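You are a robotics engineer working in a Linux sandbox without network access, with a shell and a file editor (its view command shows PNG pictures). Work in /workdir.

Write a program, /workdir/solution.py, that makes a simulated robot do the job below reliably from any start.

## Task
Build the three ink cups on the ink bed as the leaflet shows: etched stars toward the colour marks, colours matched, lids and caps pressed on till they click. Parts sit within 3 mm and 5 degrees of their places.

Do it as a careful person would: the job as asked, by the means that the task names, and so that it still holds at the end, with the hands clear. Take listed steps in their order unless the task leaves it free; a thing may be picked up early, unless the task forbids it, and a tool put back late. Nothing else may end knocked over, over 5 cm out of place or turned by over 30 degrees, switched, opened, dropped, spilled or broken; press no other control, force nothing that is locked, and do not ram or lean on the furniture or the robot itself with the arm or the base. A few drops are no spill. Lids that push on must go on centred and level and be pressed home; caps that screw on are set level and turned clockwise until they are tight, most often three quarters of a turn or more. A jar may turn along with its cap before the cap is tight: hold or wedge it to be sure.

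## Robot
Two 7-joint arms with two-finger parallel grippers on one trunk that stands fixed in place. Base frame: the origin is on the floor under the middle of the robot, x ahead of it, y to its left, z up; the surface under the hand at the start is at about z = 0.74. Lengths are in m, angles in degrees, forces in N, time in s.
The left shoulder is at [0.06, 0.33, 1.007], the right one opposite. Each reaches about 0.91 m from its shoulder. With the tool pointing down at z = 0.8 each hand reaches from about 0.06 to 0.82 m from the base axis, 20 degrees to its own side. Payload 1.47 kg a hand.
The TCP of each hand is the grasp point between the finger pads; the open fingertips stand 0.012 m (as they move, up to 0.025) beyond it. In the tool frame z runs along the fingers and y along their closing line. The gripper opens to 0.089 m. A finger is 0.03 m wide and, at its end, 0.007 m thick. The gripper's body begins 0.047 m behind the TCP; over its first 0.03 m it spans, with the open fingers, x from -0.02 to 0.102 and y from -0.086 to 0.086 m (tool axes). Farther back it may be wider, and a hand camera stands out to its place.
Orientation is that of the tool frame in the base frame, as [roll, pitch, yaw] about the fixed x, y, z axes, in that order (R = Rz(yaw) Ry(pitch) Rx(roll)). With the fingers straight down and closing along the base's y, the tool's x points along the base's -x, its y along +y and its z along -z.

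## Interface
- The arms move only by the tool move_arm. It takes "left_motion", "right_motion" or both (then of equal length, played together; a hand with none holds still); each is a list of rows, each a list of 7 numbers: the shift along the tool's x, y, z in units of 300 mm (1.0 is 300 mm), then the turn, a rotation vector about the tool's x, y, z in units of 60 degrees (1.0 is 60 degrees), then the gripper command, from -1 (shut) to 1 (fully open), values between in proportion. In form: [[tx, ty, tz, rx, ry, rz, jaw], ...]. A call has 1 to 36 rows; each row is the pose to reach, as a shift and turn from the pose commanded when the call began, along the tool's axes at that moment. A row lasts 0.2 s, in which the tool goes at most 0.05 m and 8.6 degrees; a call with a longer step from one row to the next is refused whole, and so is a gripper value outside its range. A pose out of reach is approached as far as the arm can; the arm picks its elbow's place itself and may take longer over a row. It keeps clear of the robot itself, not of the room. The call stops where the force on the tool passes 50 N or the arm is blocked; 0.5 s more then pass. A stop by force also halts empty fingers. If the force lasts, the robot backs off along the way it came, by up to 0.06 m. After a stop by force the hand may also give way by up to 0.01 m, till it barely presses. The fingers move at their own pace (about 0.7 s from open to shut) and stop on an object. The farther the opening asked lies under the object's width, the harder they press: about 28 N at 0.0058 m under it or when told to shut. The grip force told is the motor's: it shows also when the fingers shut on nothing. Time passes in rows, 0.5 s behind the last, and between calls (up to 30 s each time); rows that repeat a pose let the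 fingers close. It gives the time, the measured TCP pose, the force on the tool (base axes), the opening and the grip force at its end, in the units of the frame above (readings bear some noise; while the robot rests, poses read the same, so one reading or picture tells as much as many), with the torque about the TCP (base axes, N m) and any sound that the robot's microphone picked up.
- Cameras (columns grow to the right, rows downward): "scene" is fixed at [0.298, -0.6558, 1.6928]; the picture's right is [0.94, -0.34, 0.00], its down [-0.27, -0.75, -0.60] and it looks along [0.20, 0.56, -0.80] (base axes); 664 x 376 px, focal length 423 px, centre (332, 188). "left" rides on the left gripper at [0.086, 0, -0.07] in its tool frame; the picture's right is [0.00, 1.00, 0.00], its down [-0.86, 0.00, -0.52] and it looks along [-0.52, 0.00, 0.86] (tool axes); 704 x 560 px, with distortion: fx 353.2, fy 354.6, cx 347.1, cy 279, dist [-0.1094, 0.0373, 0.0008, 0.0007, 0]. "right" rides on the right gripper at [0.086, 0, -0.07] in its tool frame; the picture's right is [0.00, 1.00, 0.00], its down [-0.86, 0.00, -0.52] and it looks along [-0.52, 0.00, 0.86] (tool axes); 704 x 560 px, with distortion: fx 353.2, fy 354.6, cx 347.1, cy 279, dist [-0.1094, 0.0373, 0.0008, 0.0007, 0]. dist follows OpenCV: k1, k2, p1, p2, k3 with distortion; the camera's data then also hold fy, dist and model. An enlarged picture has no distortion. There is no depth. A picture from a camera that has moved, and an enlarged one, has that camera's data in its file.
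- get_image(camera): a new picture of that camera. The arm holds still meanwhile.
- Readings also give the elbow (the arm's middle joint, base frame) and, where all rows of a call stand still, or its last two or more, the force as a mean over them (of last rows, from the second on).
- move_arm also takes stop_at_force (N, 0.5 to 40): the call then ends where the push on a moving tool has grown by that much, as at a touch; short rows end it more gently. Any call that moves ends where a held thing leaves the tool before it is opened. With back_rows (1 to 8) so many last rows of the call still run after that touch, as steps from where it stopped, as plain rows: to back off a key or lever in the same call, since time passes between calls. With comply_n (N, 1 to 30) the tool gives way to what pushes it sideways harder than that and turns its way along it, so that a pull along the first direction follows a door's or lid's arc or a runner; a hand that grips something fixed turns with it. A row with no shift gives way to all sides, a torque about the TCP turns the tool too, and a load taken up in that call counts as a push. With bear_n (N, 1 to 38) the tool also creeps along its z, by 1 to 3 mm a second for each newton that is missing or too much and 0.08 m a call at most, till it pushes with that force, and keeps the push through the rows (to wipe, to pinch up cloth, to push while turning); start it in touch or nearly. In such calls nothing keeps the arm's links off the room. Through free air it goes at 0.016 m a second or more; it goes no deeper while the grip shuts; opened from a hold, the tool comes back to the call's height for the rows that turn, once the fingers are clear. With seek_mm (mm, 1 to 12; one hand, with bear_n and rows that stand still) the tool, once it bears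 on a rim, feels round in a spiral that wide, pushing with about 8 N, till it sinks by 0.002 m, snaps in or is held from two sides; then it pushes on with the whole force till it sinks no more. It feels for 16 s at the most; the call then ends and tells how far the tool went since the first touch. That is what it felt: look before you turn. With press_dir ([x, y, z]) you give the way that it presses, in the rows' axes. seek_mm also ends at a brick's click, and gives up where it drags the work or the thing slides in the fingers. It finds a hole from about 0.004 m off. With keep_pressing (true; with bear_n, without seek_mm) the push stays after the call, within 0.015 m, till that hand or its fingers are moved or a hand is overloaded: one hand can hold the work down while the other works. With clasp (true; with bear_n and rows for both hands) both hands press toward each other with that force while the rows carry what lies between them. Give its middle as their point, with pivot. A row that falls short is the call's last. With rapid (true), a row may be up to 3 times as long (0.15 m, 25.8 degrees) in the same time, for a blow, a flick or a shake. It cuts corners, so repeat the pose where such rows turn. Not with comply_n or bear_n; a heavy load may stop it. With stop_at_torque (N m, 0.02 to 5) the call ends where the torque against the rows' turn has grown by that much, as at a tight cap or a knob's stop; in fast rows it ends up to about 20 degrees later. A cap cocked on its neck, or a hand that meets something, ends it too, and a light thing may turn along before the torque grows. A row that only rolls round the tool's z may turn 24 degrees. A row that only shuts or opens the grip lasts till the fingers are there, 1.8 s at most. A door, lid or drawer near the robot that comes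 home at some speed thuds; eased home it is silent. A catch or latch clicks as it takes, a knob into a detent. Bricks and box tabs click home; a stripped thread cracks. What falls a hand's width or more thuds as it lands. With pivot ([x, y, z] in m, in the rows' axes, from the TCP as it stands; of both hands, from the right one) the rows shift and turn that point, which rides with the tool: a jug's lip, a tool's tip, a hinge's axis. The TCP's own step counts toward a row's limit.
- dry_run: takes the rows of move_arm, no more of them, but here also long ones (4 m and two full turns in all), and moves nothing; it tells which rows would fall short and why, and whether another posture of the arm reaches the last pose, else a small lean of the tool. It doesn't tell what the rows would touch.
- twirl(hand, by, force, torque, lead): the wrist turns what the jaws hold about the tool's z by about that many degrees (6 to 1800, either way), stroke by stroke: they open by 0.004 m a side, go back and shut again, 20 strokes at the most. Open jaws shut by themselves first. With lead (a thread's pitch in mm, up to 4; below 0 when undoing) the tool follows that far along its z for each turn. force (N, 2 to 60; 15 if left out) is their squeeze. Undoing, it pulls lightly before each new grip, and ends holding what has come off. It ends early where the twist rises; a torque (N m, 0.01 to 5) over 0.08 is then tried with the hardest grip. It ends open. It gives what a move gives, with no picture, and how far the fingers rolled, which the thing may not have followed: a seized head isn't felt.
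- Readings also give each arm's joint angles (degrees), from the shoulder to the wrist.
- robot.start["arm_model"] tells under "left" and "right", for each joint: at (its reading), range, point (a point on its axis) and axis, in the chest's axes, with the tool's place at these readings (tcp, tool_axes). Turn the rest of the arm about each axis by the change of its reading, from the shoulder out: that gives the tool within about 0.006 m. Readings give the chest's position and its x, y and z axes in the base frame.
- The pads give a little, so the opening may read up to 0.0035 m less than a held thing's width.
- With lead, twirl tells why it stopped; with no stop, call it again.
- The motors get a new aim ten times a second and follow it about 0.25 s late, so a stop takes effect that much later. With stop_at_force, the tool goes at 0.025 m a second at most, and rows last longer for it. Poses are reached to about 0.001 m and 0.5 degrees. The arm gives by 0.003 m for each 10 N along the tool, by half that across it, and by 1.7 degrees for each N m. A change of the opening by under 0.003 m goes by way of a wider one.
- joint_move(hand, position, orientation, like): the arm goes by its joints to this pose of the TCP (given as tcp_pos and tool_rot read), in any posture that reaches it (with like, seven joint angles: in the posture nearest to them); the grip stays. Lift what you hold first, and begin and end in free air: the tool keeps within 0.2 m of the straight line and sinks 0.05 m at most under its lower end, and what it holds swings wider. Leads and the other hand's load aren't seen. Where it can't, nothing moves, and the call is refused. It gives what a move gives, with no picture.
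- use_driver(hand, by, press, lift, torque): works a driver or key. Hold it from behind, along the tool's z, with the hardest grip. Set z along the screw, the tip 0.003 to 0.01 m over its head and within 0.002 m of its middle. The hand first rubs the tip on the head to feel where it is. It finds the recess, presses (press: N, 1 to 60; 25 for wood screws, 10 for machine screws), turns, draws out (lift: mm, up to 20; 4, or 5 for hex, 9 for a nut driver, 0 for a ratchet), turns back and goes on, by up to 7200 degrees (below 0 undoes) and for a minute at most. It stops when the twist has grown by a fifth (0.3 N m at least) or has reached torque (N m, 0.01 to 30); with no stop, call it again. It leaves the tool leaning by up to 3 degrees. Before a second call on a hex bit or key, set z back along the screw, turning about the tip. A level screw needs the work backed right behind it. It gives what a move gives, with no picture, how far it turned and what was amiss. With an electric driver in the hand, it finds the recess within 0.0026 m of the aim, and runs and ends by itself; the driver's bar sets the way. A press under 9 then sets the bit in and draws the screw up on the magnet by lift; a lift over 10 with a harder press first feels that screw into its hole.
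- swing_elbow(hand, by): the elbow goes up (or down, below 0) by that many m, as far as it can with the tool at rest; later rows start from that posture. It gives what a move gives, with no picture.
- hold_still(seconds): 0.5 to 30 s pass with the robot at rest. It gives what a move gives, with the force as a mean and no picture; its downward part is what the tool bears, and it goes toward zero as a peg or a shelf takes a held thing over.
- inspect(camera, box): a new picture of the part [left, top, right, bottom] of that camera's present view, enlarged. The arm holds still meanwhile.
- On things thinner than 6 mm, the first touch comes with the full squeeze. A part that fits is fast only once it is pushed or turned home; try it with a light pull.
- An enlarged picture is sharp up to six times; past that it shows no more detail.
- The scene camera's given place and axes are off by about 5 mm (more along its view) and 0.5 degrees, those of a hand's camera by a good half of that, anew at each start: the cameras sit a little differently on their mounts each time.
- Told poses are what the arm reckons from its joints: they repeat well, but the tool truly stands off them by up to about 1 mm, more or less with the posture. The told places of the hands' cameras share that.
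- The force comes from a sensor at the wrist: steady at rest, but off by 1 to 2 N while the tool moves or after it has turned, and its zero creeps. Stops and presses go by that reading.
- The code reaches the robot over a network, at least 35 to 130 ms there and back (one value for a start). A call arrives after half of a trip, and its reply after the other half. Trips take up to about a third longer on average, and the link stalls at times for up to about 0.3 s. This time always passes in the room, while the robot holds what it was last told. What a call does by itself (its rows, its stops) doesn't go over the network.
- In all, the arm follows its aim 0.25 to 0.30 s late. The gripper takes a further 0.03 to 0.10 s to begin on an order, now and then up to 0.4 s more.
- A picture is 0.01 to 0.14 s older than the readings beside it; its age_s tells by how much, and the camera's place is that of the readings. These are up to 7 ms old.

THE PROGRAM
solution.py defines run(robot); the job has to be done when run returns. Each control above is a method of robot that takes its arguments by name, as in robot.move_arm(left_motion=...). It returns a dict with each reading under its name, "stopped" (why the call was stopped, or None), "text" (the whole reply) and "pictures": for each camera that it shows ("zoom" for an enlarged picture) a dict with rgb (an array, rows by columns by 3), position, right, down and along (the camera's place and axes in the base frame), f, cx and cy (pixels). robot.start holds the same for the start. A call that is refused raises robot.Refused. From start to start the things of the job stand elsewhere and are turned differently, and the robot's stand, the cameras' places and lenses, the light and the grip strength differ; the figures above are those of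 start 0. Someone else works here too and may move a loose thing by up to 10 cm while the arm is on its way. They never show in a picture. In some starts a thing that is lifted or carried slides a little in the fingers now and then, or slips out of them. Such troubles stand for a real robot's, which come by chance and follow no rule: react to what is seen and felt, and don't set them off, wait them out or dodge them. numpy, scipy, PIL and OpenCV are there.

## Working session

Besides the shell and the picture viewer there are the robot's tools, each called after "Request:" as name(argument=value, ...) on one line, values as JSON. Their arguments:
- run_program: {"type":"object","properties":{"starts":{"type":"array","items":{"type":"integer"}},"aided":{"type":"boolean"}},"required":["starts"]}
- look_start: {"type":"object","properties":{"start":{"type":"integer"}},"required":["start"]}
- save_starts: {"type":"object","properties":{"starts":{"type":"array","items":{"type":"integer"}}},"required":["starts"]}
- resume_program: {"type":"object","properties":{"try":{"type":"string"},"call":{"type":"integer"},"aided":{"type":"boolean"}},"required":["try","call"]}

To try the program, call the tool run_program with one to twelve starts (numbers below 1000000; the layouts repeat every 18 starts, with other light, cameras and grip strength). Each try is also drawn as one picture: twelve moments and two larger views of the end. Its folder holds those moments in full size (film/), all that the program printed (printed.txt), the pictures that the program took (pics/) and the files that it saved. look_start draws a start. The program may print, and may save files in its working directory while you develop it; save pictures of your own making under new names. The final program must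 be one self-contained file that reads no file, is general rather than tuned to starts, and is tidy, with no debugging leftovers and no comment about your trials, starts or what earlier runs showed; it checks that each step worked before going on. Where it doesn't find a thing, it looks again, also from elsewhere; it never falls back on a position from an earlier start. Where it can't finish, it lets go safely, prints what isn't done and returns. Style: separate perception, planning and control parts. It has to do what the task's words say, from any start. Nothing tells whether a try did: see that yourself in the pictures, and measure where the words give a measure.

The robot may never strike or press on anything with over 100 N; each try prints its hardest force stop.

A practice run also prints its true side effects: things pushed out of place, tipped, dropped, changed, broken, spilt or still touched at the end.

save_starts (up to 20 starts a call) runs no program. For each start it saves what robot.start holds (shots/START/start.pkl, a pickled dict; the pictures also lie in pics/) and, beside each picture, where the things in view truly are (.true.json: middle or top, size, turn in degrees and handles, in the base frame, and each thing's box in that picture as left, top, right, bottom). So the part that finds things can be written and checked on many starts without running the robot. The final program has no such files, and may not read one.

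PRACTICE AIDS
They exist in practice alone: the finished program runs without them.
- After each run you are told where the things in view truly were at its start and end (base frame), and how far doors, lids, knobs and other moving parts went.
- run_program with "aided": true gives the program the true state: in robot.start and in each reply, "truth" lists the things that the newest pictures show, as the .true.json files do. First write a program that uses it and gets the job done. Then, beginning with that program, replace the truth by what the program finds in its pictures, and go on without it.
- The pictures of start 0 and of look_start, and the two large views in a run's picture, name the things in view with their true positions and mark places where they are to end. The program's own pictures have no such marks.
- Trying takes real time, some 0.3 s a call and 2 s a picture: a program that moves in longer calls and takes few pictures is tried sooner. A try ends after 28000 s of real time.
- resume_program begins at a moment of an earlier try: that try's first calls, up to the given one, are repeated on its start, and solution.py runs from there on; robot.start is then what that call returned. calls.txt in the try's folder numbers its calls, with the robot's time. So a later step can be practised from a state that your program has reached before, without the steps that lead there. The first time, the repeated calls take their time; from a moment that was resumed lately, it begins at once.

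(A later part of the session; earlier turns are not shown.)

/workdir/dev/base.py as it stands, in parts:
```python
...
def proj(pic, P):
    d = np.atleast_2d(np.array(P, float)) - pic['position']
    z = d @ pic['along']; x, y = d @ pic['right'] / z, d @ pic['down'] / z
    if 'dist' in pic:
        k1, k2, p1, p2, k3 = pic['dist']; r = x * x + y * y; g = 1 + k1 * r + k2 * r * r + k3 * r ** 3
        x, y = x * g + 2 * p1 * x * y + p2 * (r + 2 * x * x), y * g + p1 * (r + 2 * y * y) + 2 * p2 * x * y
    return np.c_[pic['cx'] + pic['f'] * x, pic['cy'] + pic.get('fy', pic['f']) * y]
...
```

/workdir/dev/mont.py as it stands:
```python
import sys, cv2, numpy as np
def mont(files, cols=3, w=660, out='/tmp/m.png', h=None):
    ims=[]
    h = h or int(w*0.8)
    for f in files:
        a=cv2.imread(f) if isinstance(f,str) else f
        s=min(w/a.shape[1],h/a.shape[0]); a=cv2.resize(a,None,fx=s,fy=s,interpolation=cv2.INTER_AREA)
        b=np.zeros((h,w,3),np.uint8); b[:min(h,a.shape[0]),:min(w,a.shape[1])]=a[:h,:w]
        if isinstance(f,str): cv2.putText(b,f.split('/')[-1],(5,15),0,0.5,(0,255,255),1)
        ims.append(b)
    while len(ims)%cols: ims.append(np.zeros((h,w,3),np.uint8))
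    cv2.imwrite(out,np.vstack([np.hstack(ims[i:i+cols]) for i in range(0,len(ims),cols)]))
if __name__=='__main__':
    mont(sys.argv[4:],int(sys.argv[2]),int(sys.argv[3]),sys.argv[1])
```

View /tmp/m1.png

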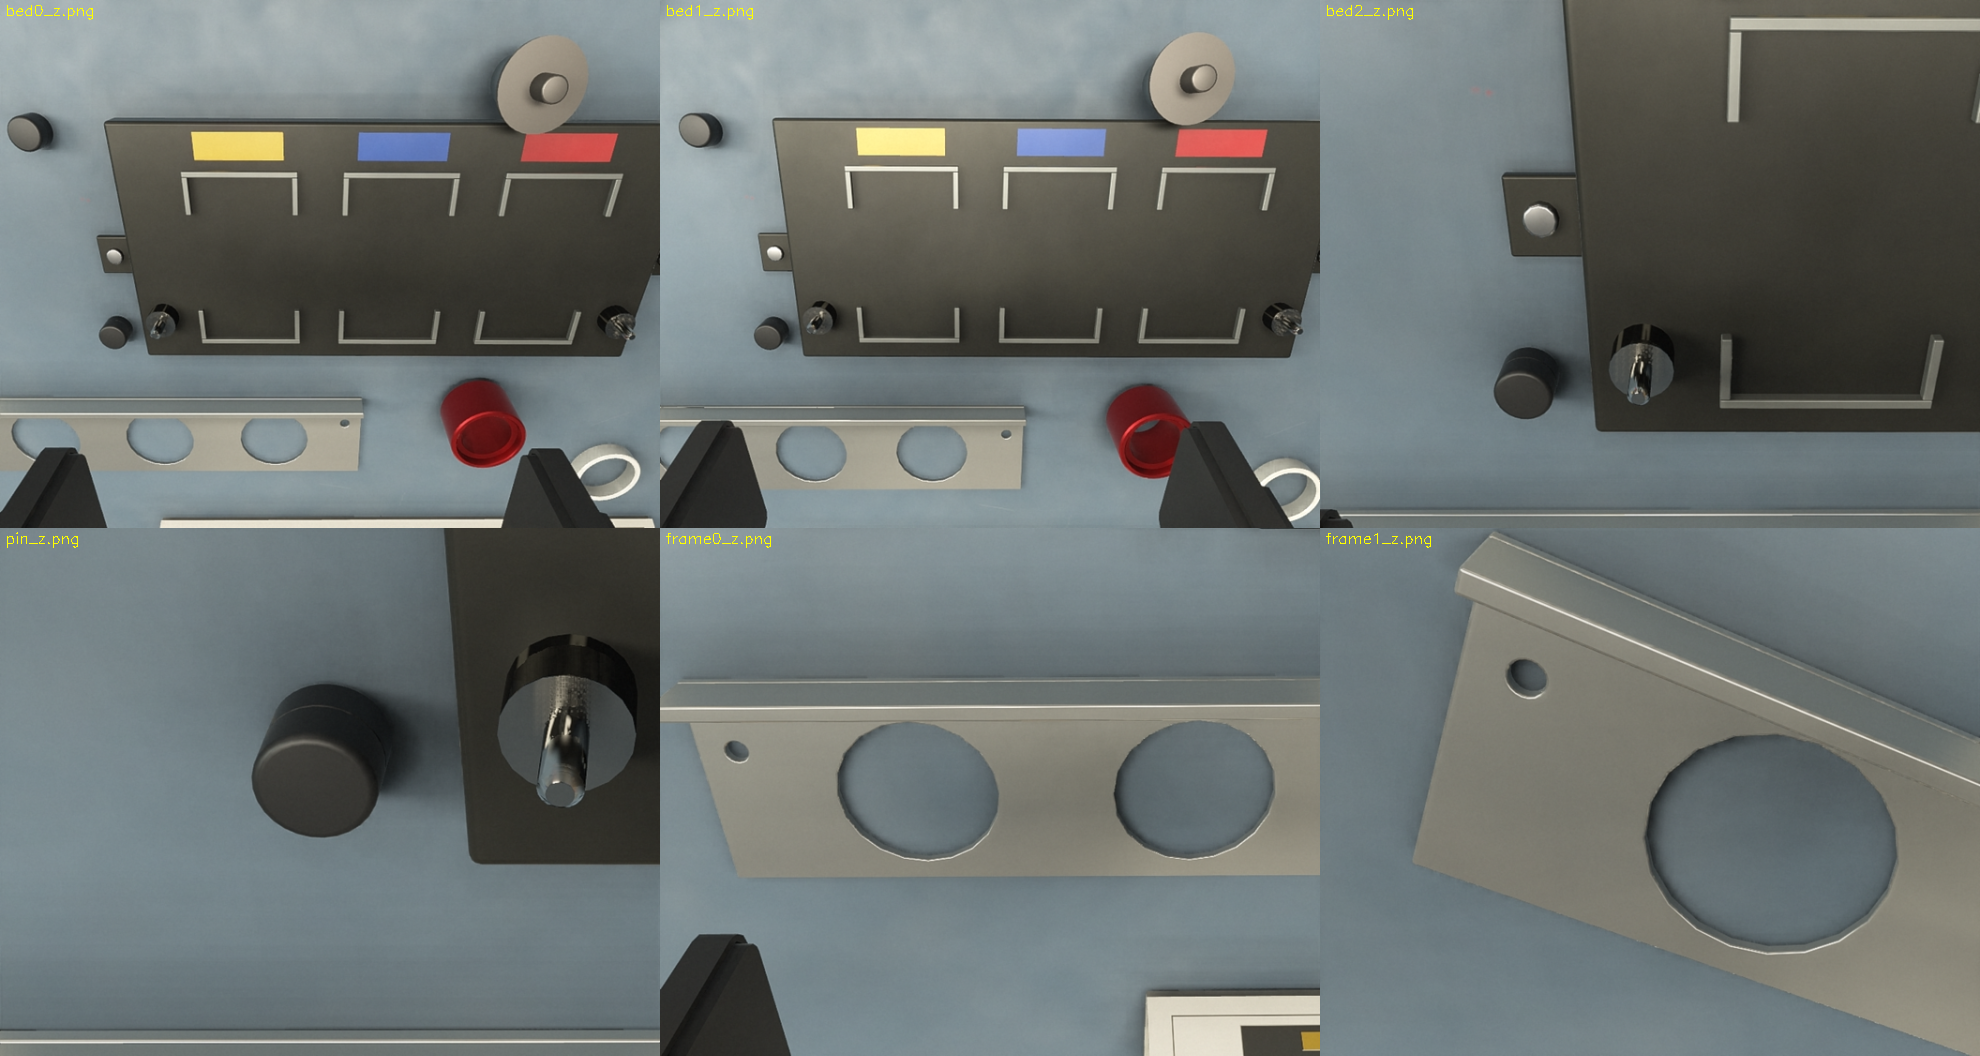

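View /tmp/m2.png

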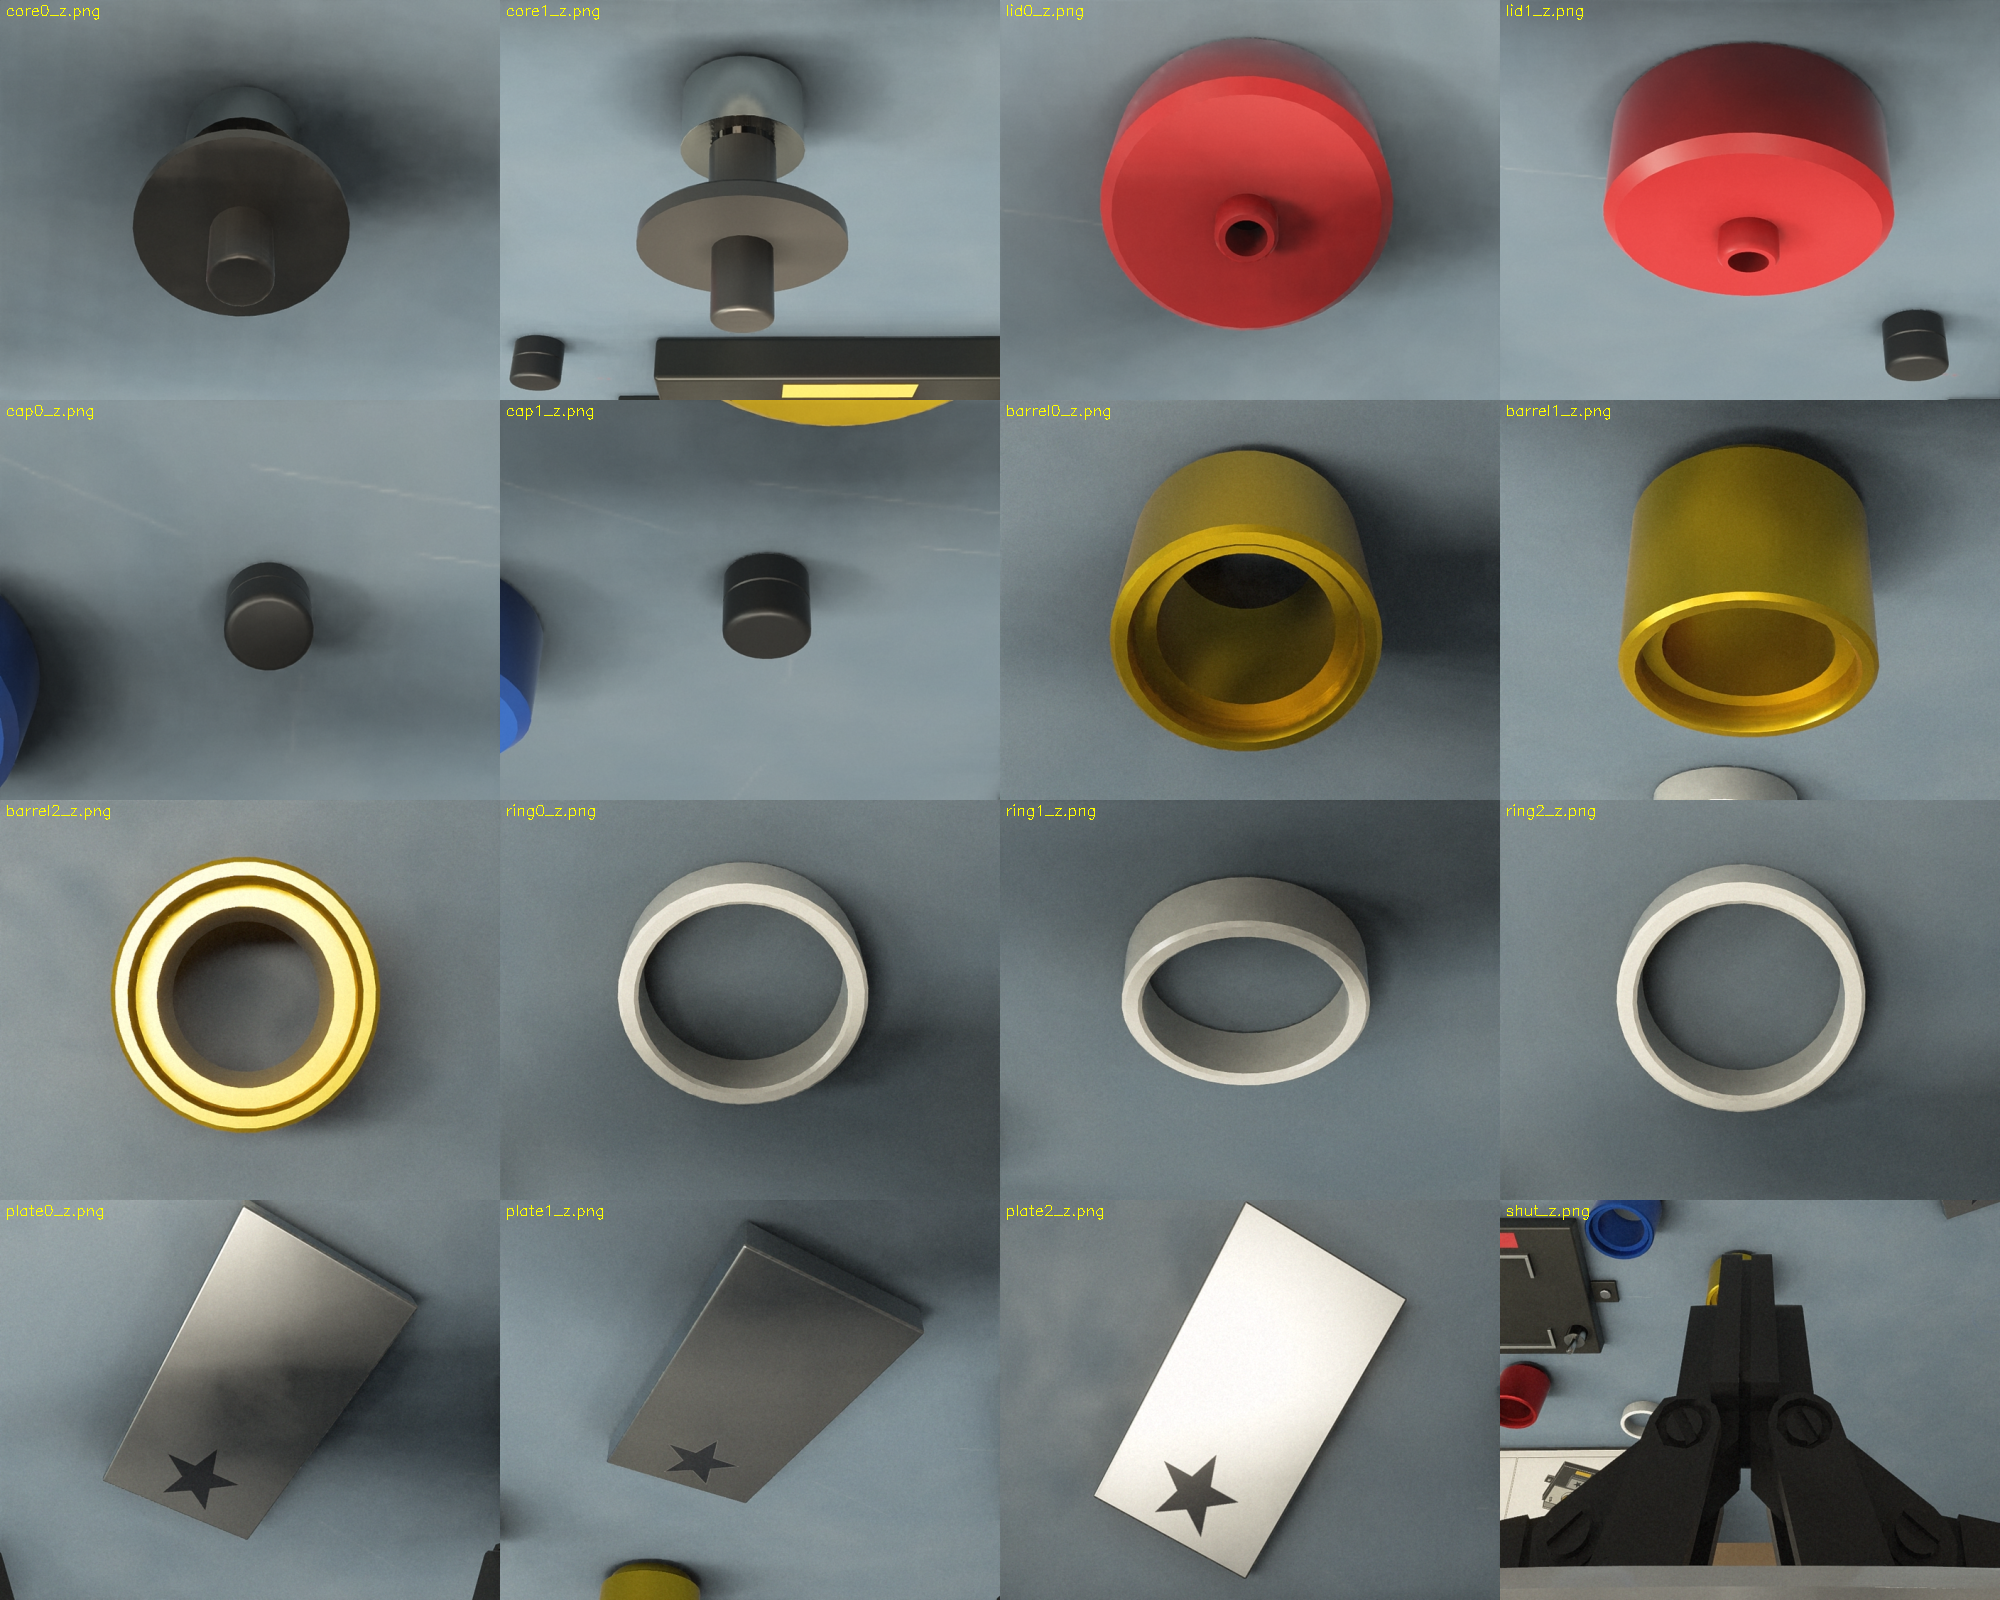

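```bash
cd /workdir; cat > dev/tools.py <<'EOF'
import sys; sys.path.insert(0,'/workdir/dev')
from base import *
from mont import mont
def load(f): return pickle.load(open(f,'rb'))
def ortho(pic,c,half,z,res,grid=0.01):
    hx,hy=(half,half) if np.isscalar(half) else half
    xs=c[0]+hx-np.arange(int(2*hx/res))*res; ys=c[1]+hy-np.arange(int(2*hy/res))*res
    X,Y=np.meshgrid(xs,ys,indexing='ij')
    uv=proj(pic,np.c_[X.ravel(),Y.ravel(),np.full(X.size,z)]).reshape(X.shape+(2,)).astype(np.float32)
    im=cv2.remap(np.ascontiguousarray(pic['rgb'][:,:,::-1]),uv[...,0],uv[...,1],cv2.INTER_LINEAR)
    if grid:
        for g in np.arange(np.ceil(xs[-1]/grid),xs[0]/grid):
            r=int(round((xs[0]-g*grid)/res)); cv2.line(im,(0,r),(8,r),(0,255,0)); cv2.putText(im,'%d'%round(g*grid*1000),(10,r+4),0,0.35,(0,255,0))
        for g in np.arange(np.ceil(ys[-1]/grid),ys[0]/grid):
            r=int(round((ys[0]-g*grid)/res)); cv2.line(im,(r,0),(r,8),(0,255,0)); cv2.putText(im,'%d'%round(g*grid*1000),(r-10,20),0,0.35,(0,255,0))
    return im
EOF
python3 -c "
import sys; sys.path.insert(0,'dev')
from tools import *
d='runs/005_start0/'
ims=[ortho(load(d+n+'.pkl'),[0.65,-0.03],(0.09,0.2),0.756,0.0002) for n in ('bed0_z','bed1_z')]
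cv2.imwrite('/tmp/m.png',np.vstack(ims))
"
```

```text
(no output)
```

View /tmp/m.png

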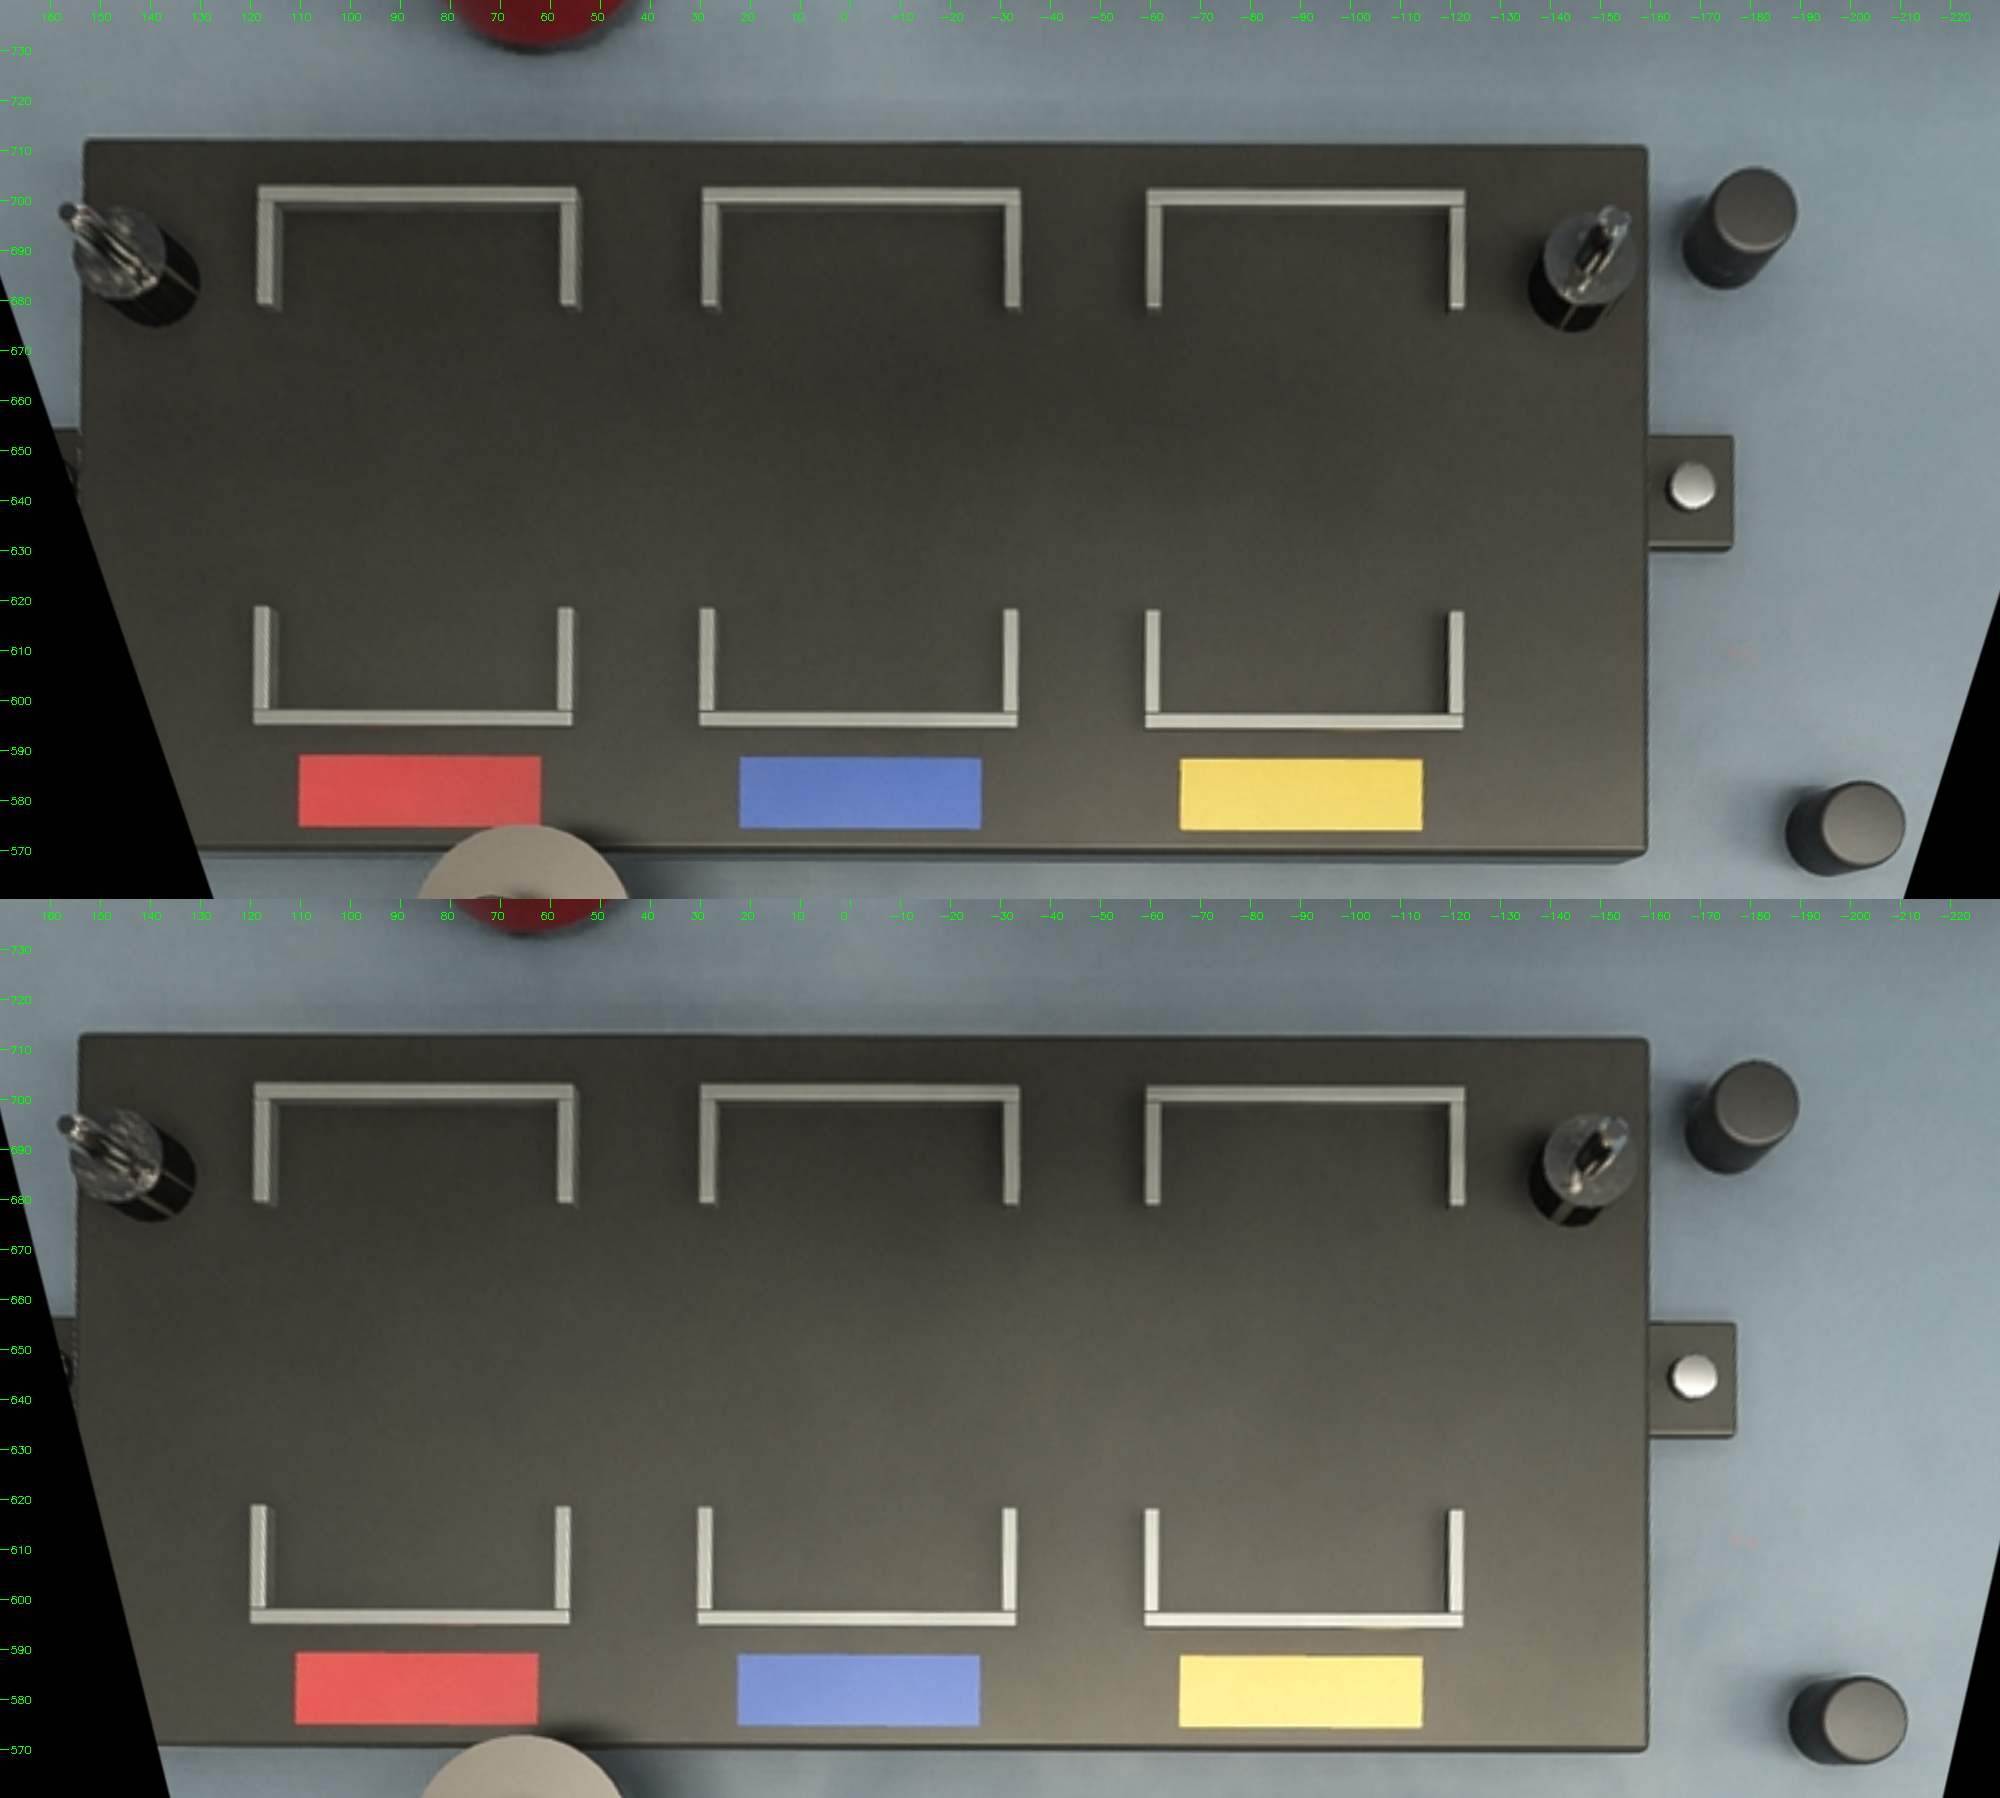

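```bash
cd /workdir; cat > dev/base2.py <<'EOF'
import numpy as np, cv2, pickle, time
from scipy.spatial.transform import Rotation
FLIP = np.diag([1., -1., -1.])
def attitude(az, tilt=0., roll=0.):
    return Rotation.from_euler('ZYX', [az, -tilt, roll], degrees=True).as_matrix() @ FLIP
CAM = np.array([0.086, 0, -0.07]); ALONG = np.array([-0.517, 0, 0.856])
class Arm:
    def __init__(s, robot, hand):
        s.r, s.h = robot, hand
        s.side = 1 if hand == 'left' else -1
        s.pose = np.array([0, 0, 0, -180. * s.side, 0, 0]); s.jaw = 1.0
        s.read(robot.start)
    def read(s, rep):
        s.rep = rep
        s.p = np.array(rep[s.h + '_tcp_pos']); s.R = Rotation.from_euler('xyz', rep[s.h + '_tool_rot'], degrees=True).as_matrix()
        a, t, r = Rotation.from_matrix(s.R @ FLIP).as_euler('ZYX', degrees=True)
        a += 360 * round((s.pose[3] - a) / 360)
        s.pose = np.r_[s.p, a, -t, r]
        s.F = np.array(rep[s.h + '_contact_force']); s.w = rep[s.h + '_grip_width']
    def go(s, *goals, jaw=None, step=0.045, **kw):
        if jaw is not None: s.jaw = jaw
        path = []; a = s.pose
        for g in goals:
            g = np.r_[g, a[len(g):]]
            n = int(max(1, np.ceil(np.linalg.norm((g - a)[:3]) / step), np.ceil(np.linalg.norm((g - a)[3:]) / 7.5)))
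            path += [a + (g - a) * k / n for k in range(1, n + 1)]; a = g
        while path:
            part, path = path[:36], path[36:]
            rows = [list(s.R.T @ (q[:3] - s.p) / 0.3) + list(Rotation.from_matrix(s.R.T @ attitude(*q[3:])).as_rotvec(degrees=True) / 60) + [s.jaw] for q in part]
            s.pose = part[-1]
            rep = s.r.move_arm(**{s.h + '_motion': rows}, **kw)
            s.read(rep)
        return rep
    def grip(s, jaw):
        s.jaw = jaw
        rep = s.r.move_arm(**{s.h + '_motion': [[0] * 6 + [jaw]]}); s.read(rep); return rep
    def aim(s, P, az, tilt, dist, roll=0):
        R = attitude(az, tilt, roll)
        return np.r_[np.array(P) - R @ (CAM + dist * ALONG), az, tilt, roll]
    def shot(s, name, box=None):
        pic = s.r.get_image(camera=s.h)['pictures'][s.h] if box is None else s.r.inspect(camera=s.h, box=box)['pictures']['zoom']
        pic['rep'] = {k: v for k, v in s.rep.items() if k not in ('pictures', 'truth')}; pic['hand'] = s.h; pic['box'] = box
        keep(name, pic); return pic
    def say(s, tag=''):
        extra = [l for l in s.rep['text'].split('\n') if not l.startswith(('left_', 'right_', 'chest', 'clock')) and 'joints allow' not in l]
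        print(tag, s.h, np.round(s.pose[:3] * 1000, 1), np.round(s.pose[3:], 1), 'F', s.F, 'T', s.rep[s.h + '_wrist_torque'], 'w', s.w, s.rep[s.h + '_gripper_force'], 'q', s.rep[s.h + '_joint angles'], s.rep['stopped'], extra)
def keep(name, pic):
    cv2.imwrite(name + '.png', pic['rgb'][:, :, ::-1])
    pickle.dump(pic, open(name + '.pkl', 'wb'))
EOF
cat dev/base2.py > solution.py; cat >> solution.py <<'EOF'
def run(robot):
    np.set_printoptions(suppress=True, linewidth=200)
    R = Arm(robot, 'right'); L = Arm(robot, 'left')
    bed=np.array([0.635,-0.002,0.756])
    for A in (L,R): A.go([0.38,0.36*A.side,1.0])
    for A in (R,L):
        s=-A.side; k=0
        for az,tilt,dist,dy in ((170,0,0.27,0),(130,0,0.22,0),(90,0,0.22,0),(90,25,0.26,0),(45,15,0.22,0),(20,30,0.28,0),(0,30,0.18,-0.06),(0,40,0.18,0.06),(0,15,0.2,-0.05),(-30,20,0.22,-0.03),(-70,0,0.22,-0.06)):
            g=A.aim(bed+[0,dy*s,0],az*s,tilt,dist); A.go(g); A.say('cal'); print('   err',np.round((A.pose-g)*[1000,1000,1000,1,1,1],2))
            A.shot('cal_%s_%d'%(A.h,k)); A.shot('calz_%s_%d'%(A.h,k),[140,110,560,446]); k+=1
        A.go([0.38,0.36*A.side,1.0,0,0,0])
    # touch the table
    for jaw in (1,0.5,0.25,0,-0.5,-1):
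        R.go([0.42,-0.42,0.79,0,0,0],jaw=jaw); R.grip(jaw); R.go([0.42,-0.42,0.77]); R.say('pre')
        R.go([0.42,-0.42,0.745],step=0.002,stop_at_force=3); R.say('touch')
    R.go([0.42,-0.42,0.8]); R.go([0.38,-0.36,1.0])
    # small steps
    for d in (0.0003,0.0003,0.0003,-0.0003,-0.0003,-0.0003):
        R.go(R.p+[d,d,d]); R.say('small')
    # look at the other hand
    L.go([0.5,0.1,0.9,0,0,0])
    R.go(R.aim([0.5,0.1,0.98],-90,-40,0.3)); R.say('look')
    for az in (0,-90):
        L.go([0.5,0.1,0.9,az,0,0])
        for jaw in (1,0.3,-0.5,-1):
            L.grip(jaw); L.say('g'); p=R.shot('grip_%d_%d'%(az,jaw*10)); p['other']=L.pose; p['w']=L.w; keep('grip_%d_%d'%(az,jaw*10),p)
EOF
```

```text
(no output)
```

Request:
run_program(starts=[0])

```text
start 0: the program ran to its end; ended at 111 s after 122 calls; force stops 0; side effects: none; picture: runs/006_start0/film.png
truly, at the start (base frame, m): etched plate middle [0.513, 0.462, 0.745], turned 113.0 degrees; etched plate middle [0.483, 0.337, 0.745], turned 61.0 degrees; etched plate middle [0.438, 0.101, 0.745], turned -124.0 degrees; cup frame middle [0.797, -0.166, 0.75], turned 90.0 degrees; doctor ring middle [0.83, 0.184, 0.746], turned -160.0 degrees; doctor ring middle [0.918, 0.402, 0.746], turned 39.0 degrees; doctor ring middle [0.774, 0.279, 0.746], turned 115.0 degrees; cup barrel middle [0.766, 0.07, 0.761], turned -151.0 degrees; cup barrel middle [0.559, 0.205, 0.761], turned 109.0 degrees; cup barrel middle [0.629, 0.288, 0.761], turned 113.0 degrees; magnet core middle [0.429, -0.125, 0.767], turned 79.0 degrees; magnet core middle [0.554, 0.058, 0.767], turned -145.0 degrees; magnet core middle [0.368, -0.271, 0.767], turned -131.0 degrees; cup lid middle [0.491, -0.249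, 0.755], turned -110.0 degrees; cup lid middle [0.703, -0.474, 0.755], turned -33.0 degrees; cup lid middle [0.595, -0.387, 0.755], turned 125.0 degrees
truly, at the end (base frame, m): etched plate middle [0.513, 0.462, 0.745], turned 113.0 degrees; etched plate middle [0.483, 0.337, 0.745], turned 61.0 degrees; etched plate middle [0.438, 0.101, 0.745], turned -124.0 degrees; cup frame middle [0.797, -0.166, 0.75], turned 90.0 degrees; doctor ring middle [0.83, 0.184, 0.746], turned -160.0 degrees; doctor ring middle [0.918, 0.402, 0.746], turned 39.0 degrees; doctor ring middle [0.774, 0.279, 0.746], turned 115.0 degrees; cup barrel middle [0.766, 0.07, 0.761], turned -151.0 degrees; cup barrel middle [0.559, 0.205, 0.761], turned 109.0 degrees; cup barrel middle [0.629, 0.288, 0.761], turned 113.0 degrees; magnet core middle [0.429, -0.125, 0.767], turned 79.0 degrees; magnet core middle [0.554, 0.058, 0.767], turned -145.0 degrees; magnet core middle [0.368, -0.271, 0.767], turned -131.0 degrees; cup lid middle [0.491, -0.249, 0.755], turned -110.0 degrees; cup lid middle [0.703, -0.474, 0.755], turned -33.0 degrees; cup lid middle [0.595, -0.387, 0.755], turned 125.0 degrees
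hand): the force on the tool changed by as much as was asked; the commanded pose now lies on the row's line, as far along as the tool got"]
small right [ 380.  -360.7 1000.3] [ 0.2  0.2 -0.1] F [ 0.1 -0.1 -0.3] T [0.01, 0.02, -0.01] w 0.0 22.3 q [121.6, 43.3, -139.0, 138.2, 27.3, 78.3, -32.1] None []
small right [ 381.3 -360.2 1001.4] [ 0.2  0.2 -0.1] F [ 0.1 -0.3 -0.2] T [0.03, 0.02, 0.01] w 0.0 21.5 q [121.5, 43.1, -138.8, 137.9, 27.3, 78.4, -31.9] None []
small right [ 381.3 -360.2 1001.4] [ 0.2  0.2 -0.1] F [ 0.1 -0.4 -0.3] T [0.05, 0.02, 0.0] w 0.0 21.9 q [121.5, 43.1, -138.8, 137.9, 27.3, 78.4, -31.9] None []
small right [ 381.3 -360.2 1001.4] [ 0.2  0.2 -0.1] F [ 0.1 -0.2 -0.3] T [0.02, 0.02, 0.0] w 0.0 21.8 q [121.5, 43.1, -138.8, 137.9, 27.3, 78.4, -31.9] None []
small right [ 381.3 -360.2 1001.4] [ 0.2  0.2 -0.1] F [ 0.3 -0.3 -0.4] T [0.03, 0.05, 0.0] w 0.0 21.4 q [121.5, 43.1, -138.8, 137.9, 27.3, 78.4, -31.9] None []
small right [ 379.7 -360.9 1000.3] [ 0.2  0.2 -0.1] F [ 0.  -0.5 -0.1] T [0.07, 0.0, 0.0] w 0.0 21.5 q [121.6, 43.3, -139.0, 138.2, 27.3, 78.3, -32.1] None []
look right [ 501.3  -73.6 1080. ] [-90.5 -40.   -0.5] F [-0.1 -0.9 -0.1] T [0.11, -0.02, 0.0] w 0.0 21.9 q [101.1, 33.2, -107.0, 109.6, 70.6, 93.1, 75.2] None []
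g left [499.   99.5 899.9] [-0.1 -0.1  0. ] F [-0.4 -0.2 -1.2] T [0.05, -0.05, -0.02] w 0.0888 0.1 q [90.3, 22.3, -68.2, 116.3, 24.6, 57.7, 9.8] None []
g left [498.9  99.6 899.8] [-0.1  0.4 -0.2] F [-0.4 -0.3 -1.2] T [0.07, -0.05, -0.01] w 0.0581 0.1 q [90.9, 21.9, -68.6, 116.9, 24.4, 56.9, 9.9] None []
g left [498.9  99.5 899.8] [-0.1  0.4 -0.2] F [-0.4 -0.2 -1.2] T [0.05, -0.06, -0.01] w 0.0219 0.2 q [90.9, 21.9, -68.6, 116.8, 24.4, 56.9, 9.9] None []
g left [498.9  99.5 899.8] [-0.1  0.4 -0.2] F [-0.4 -0.3 -1.3] T [0.05, -0.06, -0.02] w 0.0 22.5 q [90.9, 21.9, -68.6, 116.8, 24.4, 56.9, 9.9] None []
g left [500.  100.  899.3] [-90.1  -0.2  -0.1] F [-0.3  0.1 -0.9] T [0.0, -0.03, -0.01] w 0.0888 0.0 q [75.1, 14.3, -50.2, 116.8, 13.2, 54.9, -72.0] None []
g left [500.  100.  899.3] [-90.1  -0.3  -0.1] F [-0.1 -0.1 -0.8] T [0.02, 0.0, -0.02] w 0.0581 0.0 q [75.1, 14.3, -50.2, 116.8, 13.2, 54.9, -72.0] None []
g left [500.  100.  899.3] [-90.1  -0.2  -0.1] F [-0.1  0.1 -0.9] T [0.0, -0.01, -0.01] w 0.0219 0.0 q [75.1, 14.3, -50.2, 116.8, 13.2, 54.9, -72.0] None []
g left [499.9  99.9 899.3] [-90.1  -0.2  -0.1] F [-0.2 -0.1 -0.9] T [0.02, -0.03, -0.01] w 0.0 22.5 q [75.1, 14.3, -50.2, 116.8, 13.2, 54.9, -72.0] None []
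```

```bash
cd /workdir/runs/006_start0; head -56 printed.txt | cut -c1-330; python3 ../../dev/mont.py /tmp/m1.png 4 500 cal_right_?.png cal_right_10.png cal_left_5.png;  python3 ../../dev/mont.py /tmp/m2.png 4 500 grip_*.png
```

```text
cal right [581.5   5.6 918.5] [170.2  -0.    0. ] F [ 0.1  0.3 -0.2] T [-0.05, 0.04, -0.01] w 0.0888 0.1 q [43.5, 32.5, -14.6, 81.3, 8.5, 67.3, -142.3] None []
   err [-0.72 -1.71  1.38  0.2  -0.    0.  ]
cal right [616.7  20.2 873.1] [129.9   0.1  -0.2] F [ 0.1  0.2 -0.3] T [-0.03, 0.01, 0.0] w 0.0888 0.0 q [44.3, 43.8, -18.8, 71.2, 14.1, 67.0, -104.9] None []
   err [-0.47  0.95 -1.22 -0.1   0.1  -0.2 ]
cal right [635.4  25.7 875. ] [89.6 -0.1 -0. ] F [-0.1 -0.1 -0.5] T [0.01, 0.0, -0.01] w 0.0888 0.0 q [46.1, 50.4, -25.7, 61.4, 20.5, 72.3, -67.1] None []
   err [ 0.4  -0.04  0.68 -0.4  -0.1  -0.  ]
cal right [635.4 -21.6 914.3] [90.4 24.8  0. ] F [ 0.1  0.2 -0.1] T [-0.01, 0.01, 0.0] w 0.0888 0.1 q [34.6, 33.1, -17.5, 85.4, 38.7, 59.6, -89.1] None []
   err [ 0.4   0.99 -0.43  0.4  -0.2   0.  ]
cal right [631.8  -5.5 877.5] [44.9 15.3  0.1] F [ 0.4  0.3 -0.2] T [-0.05, 0.05, -0.03] w 0.0888 0.1 q [53.8, 35.5, -31.4, 92.4, 31.4, 45.1, -35.6] None []
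   err [-0.49 -0.79  0.03 -0.1   0.3   0.1 ]
cal right [604.1 -14.1 932.1] [20.2 29.7 -0.1] F [-0.1  0.2 -0.1] T [-0.03, -0.02, -0.02] w 0.0888 0.0 q [76.8, 23.8, -48.1, 113.3, 25.9, 22.8, -5.9] None []
   err [ 1.   -0.49 -0.23  0.2  -0.3  -0.1 ]
cal right [598.6 -62.1 832.6] [-0.2 30.3 -0.1] F [ 0.1  0.4 -0.2] T [-0.06, 0.01, -0.04] w 0.0888 0.1 q [78.8, 36.7, -49.0, 119.6, 34.6, 12.4, 9.6] None []
   err [-0.47 -0.1   0.25 -0.2   0.3  -0.1 ]
cal right [586.4  57.6 825.6] [-0.3 40.   0.2] F [ 0.5  0.6 -0.2] T [-0.08, 0.04, -0.07] w 0.0888 0.0 q [91.4, 53.0, -54.1, 109.2, 34.5, 11.3, 27.9] None []
   err [ 0.04 -0.4   0.65 -0.3   0.    0.2 ]
cal right [625.4 -50.7 857.8] [ 0.5 14.7  0.1] F [ 0.2  0.8 -0.4] T [-0.09, 0.02, -0.05] w 0.0888 0.0 q [68.0, 39.5, -47.9, 99.3, 31.9, 42.4, 8.3] None []
   err [-0.21  1.3  -0.46  0.5  -0.3   0.1 ]
cal right [622.7 -25.2 876.8] [-30.4  20.2  -0. ] F [ 0.4  0.  -0.8] T [-0.03, 0.03, -0.02] w 0.0888 0.1 q [78.2, 49.5, -59.9, 91.5, 30.1, 51.5, 46.2] None []
   err [ 0.17 -0.4   0.13 -0.4   0.2  -0.  ]
cal right [645.3 -87.3 874.2] [-69.7  -0.2  -0.1] F [ 0.4  0.4 -0.5] T [-0.07, 0.07, -0.01] w 0.0888 0.1 q [58.1, 50.8, -55.4, 78.0, 42.2, 72.8, 70.2] None []
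   err [ 0.81  0.77 -0.12  0.3  -0.2  -0.1 ]
cal left [582.2 -11.  917.2] [-169.9    0.2   -0.2] F [ 0.1  0.1 -0.2] T [-0.02, 0.01, 0.0] w 0.0888 0.1 q [41.1, 33.3, -10.9, 79.8, 6.4, 67.9, -140.4] None []
   err [-0.02  0.31  0.08  0.1   0.2  -0.2 ]
cal left [616.3 -24.4 874. ] [-130.3   -0.3    0.3] F [ 0.  -0.3 -0.3] T [0.06, 0.0, 0.0] w 0.0888 0.1 q [43.9, 44.0, -17.6, 70.7, 12.9, 66.9, -104.4] None []
   err [-0.87 -1.15 -0.32 -0.3  -0.3   0.3 ]
cal left [635.6 -29.2 873.7] [-89.9  -0.    0. ] F [-0.1 -0.3 -0.7] T [0.05, -0.01, -0.01] w 0.0888 0.0 q [45.6, 50.7, -24.6, 60.8, 19.8, 72.2, -66.8] None []
   err [ 0.6   0.54 -0.62  0.1  -0.    0.  ]
cal left [634.6  18.6 914.1] [-89.9  25.1   0.1] F [ 0.   0.  -0.9] T [-0.03, 0.0, 0.0] w 0.0888 0.0 q [34.1, 32.8, -16.3, 85.9, 38.4, 58.7, -88.3] None []
   err [-0.4   0.01 -0.63  0.1   0.1   0.1 ]
cal left [633.    1.  878.7] [-45.1  14.7  -0.3] F [-0.2 -0.5 -1. ] T [0.06, -0.05, 0.0] w 0.0888 0.1 q [53.1, 36.2, -30.7, 90.6, 30.7, 46.5, -34.8] None []
   err [ 0.71  0.29  1.23 -0.1  -0.3  -0.3 ]
cal left [601.9   9.1 931. ] [-19.7  30.   -0. ] F [-0.5 -0.3 -1.5] T [0.03, -0.15, 0.02] w 0.0888 0.0 q [77.1, 23.9, -47.8, 113.4, 25.2, 22.2, -4.4] None []
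   err [-1.2  -0.51 -1.33  0.3  -0.   -0.  ]
cal left [600.3  58.5 832.9] [-0.3 30.1  0.1] F [-0.5 -0.3 -1.3] T [0.06, -0.12, 0.02] w 0.0888 0.0 q [77.3, 36.1, -47.5, 119.0, 31.8, 12.4, 11.3] None []
   err [ 1.23  0.5   0.55 -0.3   0.1   0.1 ]
cal left [586.3 -60.9 824.9] [ 0.2 39.7 -0.2] F [-0.6 -0.4 -1.3] T [0.07, -0.18, 0.02] w 0.0888 0.0 q [91.2, 53.1, -53.8, 108.5, 34.2, 11.8, 28.1] None []
   err [-0.06  1.1  -0.05  0.2  -0.3  -0.2 ]
cal left [625.   46.2 857.3] [-0.3 15.4  0.1] F [-0.2 -0.5 -0.9] T [0.1, -0.05, 0.01] w 0.0888 0.0 q [67.7, 39.1, -46.6, 99.4, 30.1, 41.1, 10.1] None []
   err [-0.61 -1.8  -0.96 -0.3   0.4   0.1 ]
cal left [623.8  21.2 878. ] [30.2 19.8 -0.1] F [-0.5 -0.6 -1.1] T [0.14, -0.1, 0.01] w 0.0888 0.0 q [76.9, 48.7, -58.1, 90.5, 28.5, 51.6, 47.1] None []
   err [ 1.27  0.4   1.33  0.2  -0.2  -0.1 ]
cal left [643.   82.3 874.4] [69.7  0.1  0.1] F [-0.3 -0.7 -1.1] T [0.1, -0.02, -0.01] w 0.0888 0.0 q [58.9, 50.9, -55.6, 78.2, 42.1, 72.6, 70.8] None []
   err [-1.49 -1.77  0.08 -0.3   0.1   0.1 ]
pre right [ 420.1 -419.3  770. ] [-0.1  0.1 -0.3] F [ 0.5  0.5 -0.6] T [-0.06, 0.09, -0.01] w 0.0888 0.0 q [118.0, -7.8, -133.9, 149.4, -13.7, 25.7, -3.7] None []
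touch right [ 419.6 -420.3  752.4] [-0.1  0.1 -0.2] F [ 0.1 -0.4  0.9] T [0.06, 0.02, 0.0] w 0.0888 0.0 q [120.1, -12.3, -137.6, 149.0, -21.7, 23.2, 1.9] stopped in row 11 (right hand): the force on the tool changed by as much as was asked; the commanded pose now lies on the row's line, as far along as the tool got ["stopped in 
pre right [ 420.  -419.8  769.9] [ 0.1 -0.1 -0.2] F [0.2 0.  0.3] T [-0.01, 0.04, -0.01] w 0.0667 0.0 q [114.0, -8.6, -130.2, 149.1, -15.6, 26.1, -2.6] None []
touch right [ 419.7 -420.4  759.6] [ 0.1 -0.  -0.1] F [-0.6 -0.5  0.8] T [0.08, -0.07, 0.01] w 0.0667 0.1 q [115.4, -11.3, -132.7, 149.0, -20.5, 24.7, 0.9] stopped in row 7 (right hand): the force on the tool changed by as much as was asked; the commanded pose now lies on the row's line, as far along as the tool got ["stopped in
pre right [ 419.7 -420.3  770.2] [ 0.1 -0.  -0.1] F [-0.2 -0.1  0. ] T [0.01, -0.03, 0.0] w 0.0559 0.1 q [110.6, -9.1, -127.2, 149.1, -16.9, 26.3, -1.8] None []
touch right [ 419.7 -419.5  761.8] [ 0.1 -0.  -0.1] F [-0.3 -0.1  0.6] T [0.03, -0.03, 0.02] w 0.0559 0.3 q [112.1, -11.4, -129.4, 149.0, -21.1, 25.2, 1.3] stopped in row 6 (right hand): the force on the tool changed by as much as was asked; the commanded pose now lies on the row's line, as far along as the tool got ["stopped in
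pre right [ 419.8 -419.6  769.9] [ 0.2 -0.  -0. ] F [ 0.  -0.2 -0.2] T [0.01, -0.01, 0.0] w 0.044 0.1 q [107.8, -9.9, -124.5, 149.1, -18.5, 26.5, -0.6] None []
touch right [ 419.5 -420.2  763.6] [ 0.1 -0.  -0. ] F [0.2 0.  0.5] T [0.02, -0.02, -0.01] w 0.044 0.1 q [109.2, -11.5, -126.6, 149.0, -21.8, 25.7, 1.7] stopped in row 6 (right hand): the force on the tool changed by as much as was asked; the commanded pose now lies on the row's line, as far along as the tool got ["stopped in ro
pre right [ 420.9 -419.9  769.9] [-0.2 -0.2  0. ] F [ 0.4 -0.1 -0.1] T [0.03, 0.05, 0.0] w 0.0219 0.1 q [105.7, -10.9, -122.6, 148.5, -20.7, 27.2, 1.4] None []
touch right [ 420.3 -419.9  765.3] [-0.2 -0.2  0. ] F [0.4 0.1 0. ] T [-0.02, 0.03, 0.01] w 0.0219 0.1 q [106.7, -12.2, -124.1, 148.5, -23.1, 26.6, 3.1] stopped in row 4 (right hand): the force on the tool changed by as much as was asked; the commanded pose now lies on the row's line, as far along as the tool got ["stopped in ro
pre right [ 419.7 -419.7  769.6] [ 0.2  0.2 -0.1] F [ 0.2  0.5 -0.1] T [-0.07, 0.01, 0.0] w 0.0 22.2 q [103.2, -11.2, -120.5, 149.0, -22.0, 26.7, 1.9] None []
touch right [ 419.3 -419.5  764.4] [ 0.2  0.2 -0.1] F [ 0.   0.1 -0.1] T [-0.01, 0.03, 0.0] w 0.0 21.3 q [104.9, -12.6, -122.6, 148.9, -24.7, 26.1, 3.9] stopped in row 5 (right hand): the force on the tool changed by as much as was asked; the commanded pose now lies on the row's line, as far along as the tool got ["stopped in ro
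```

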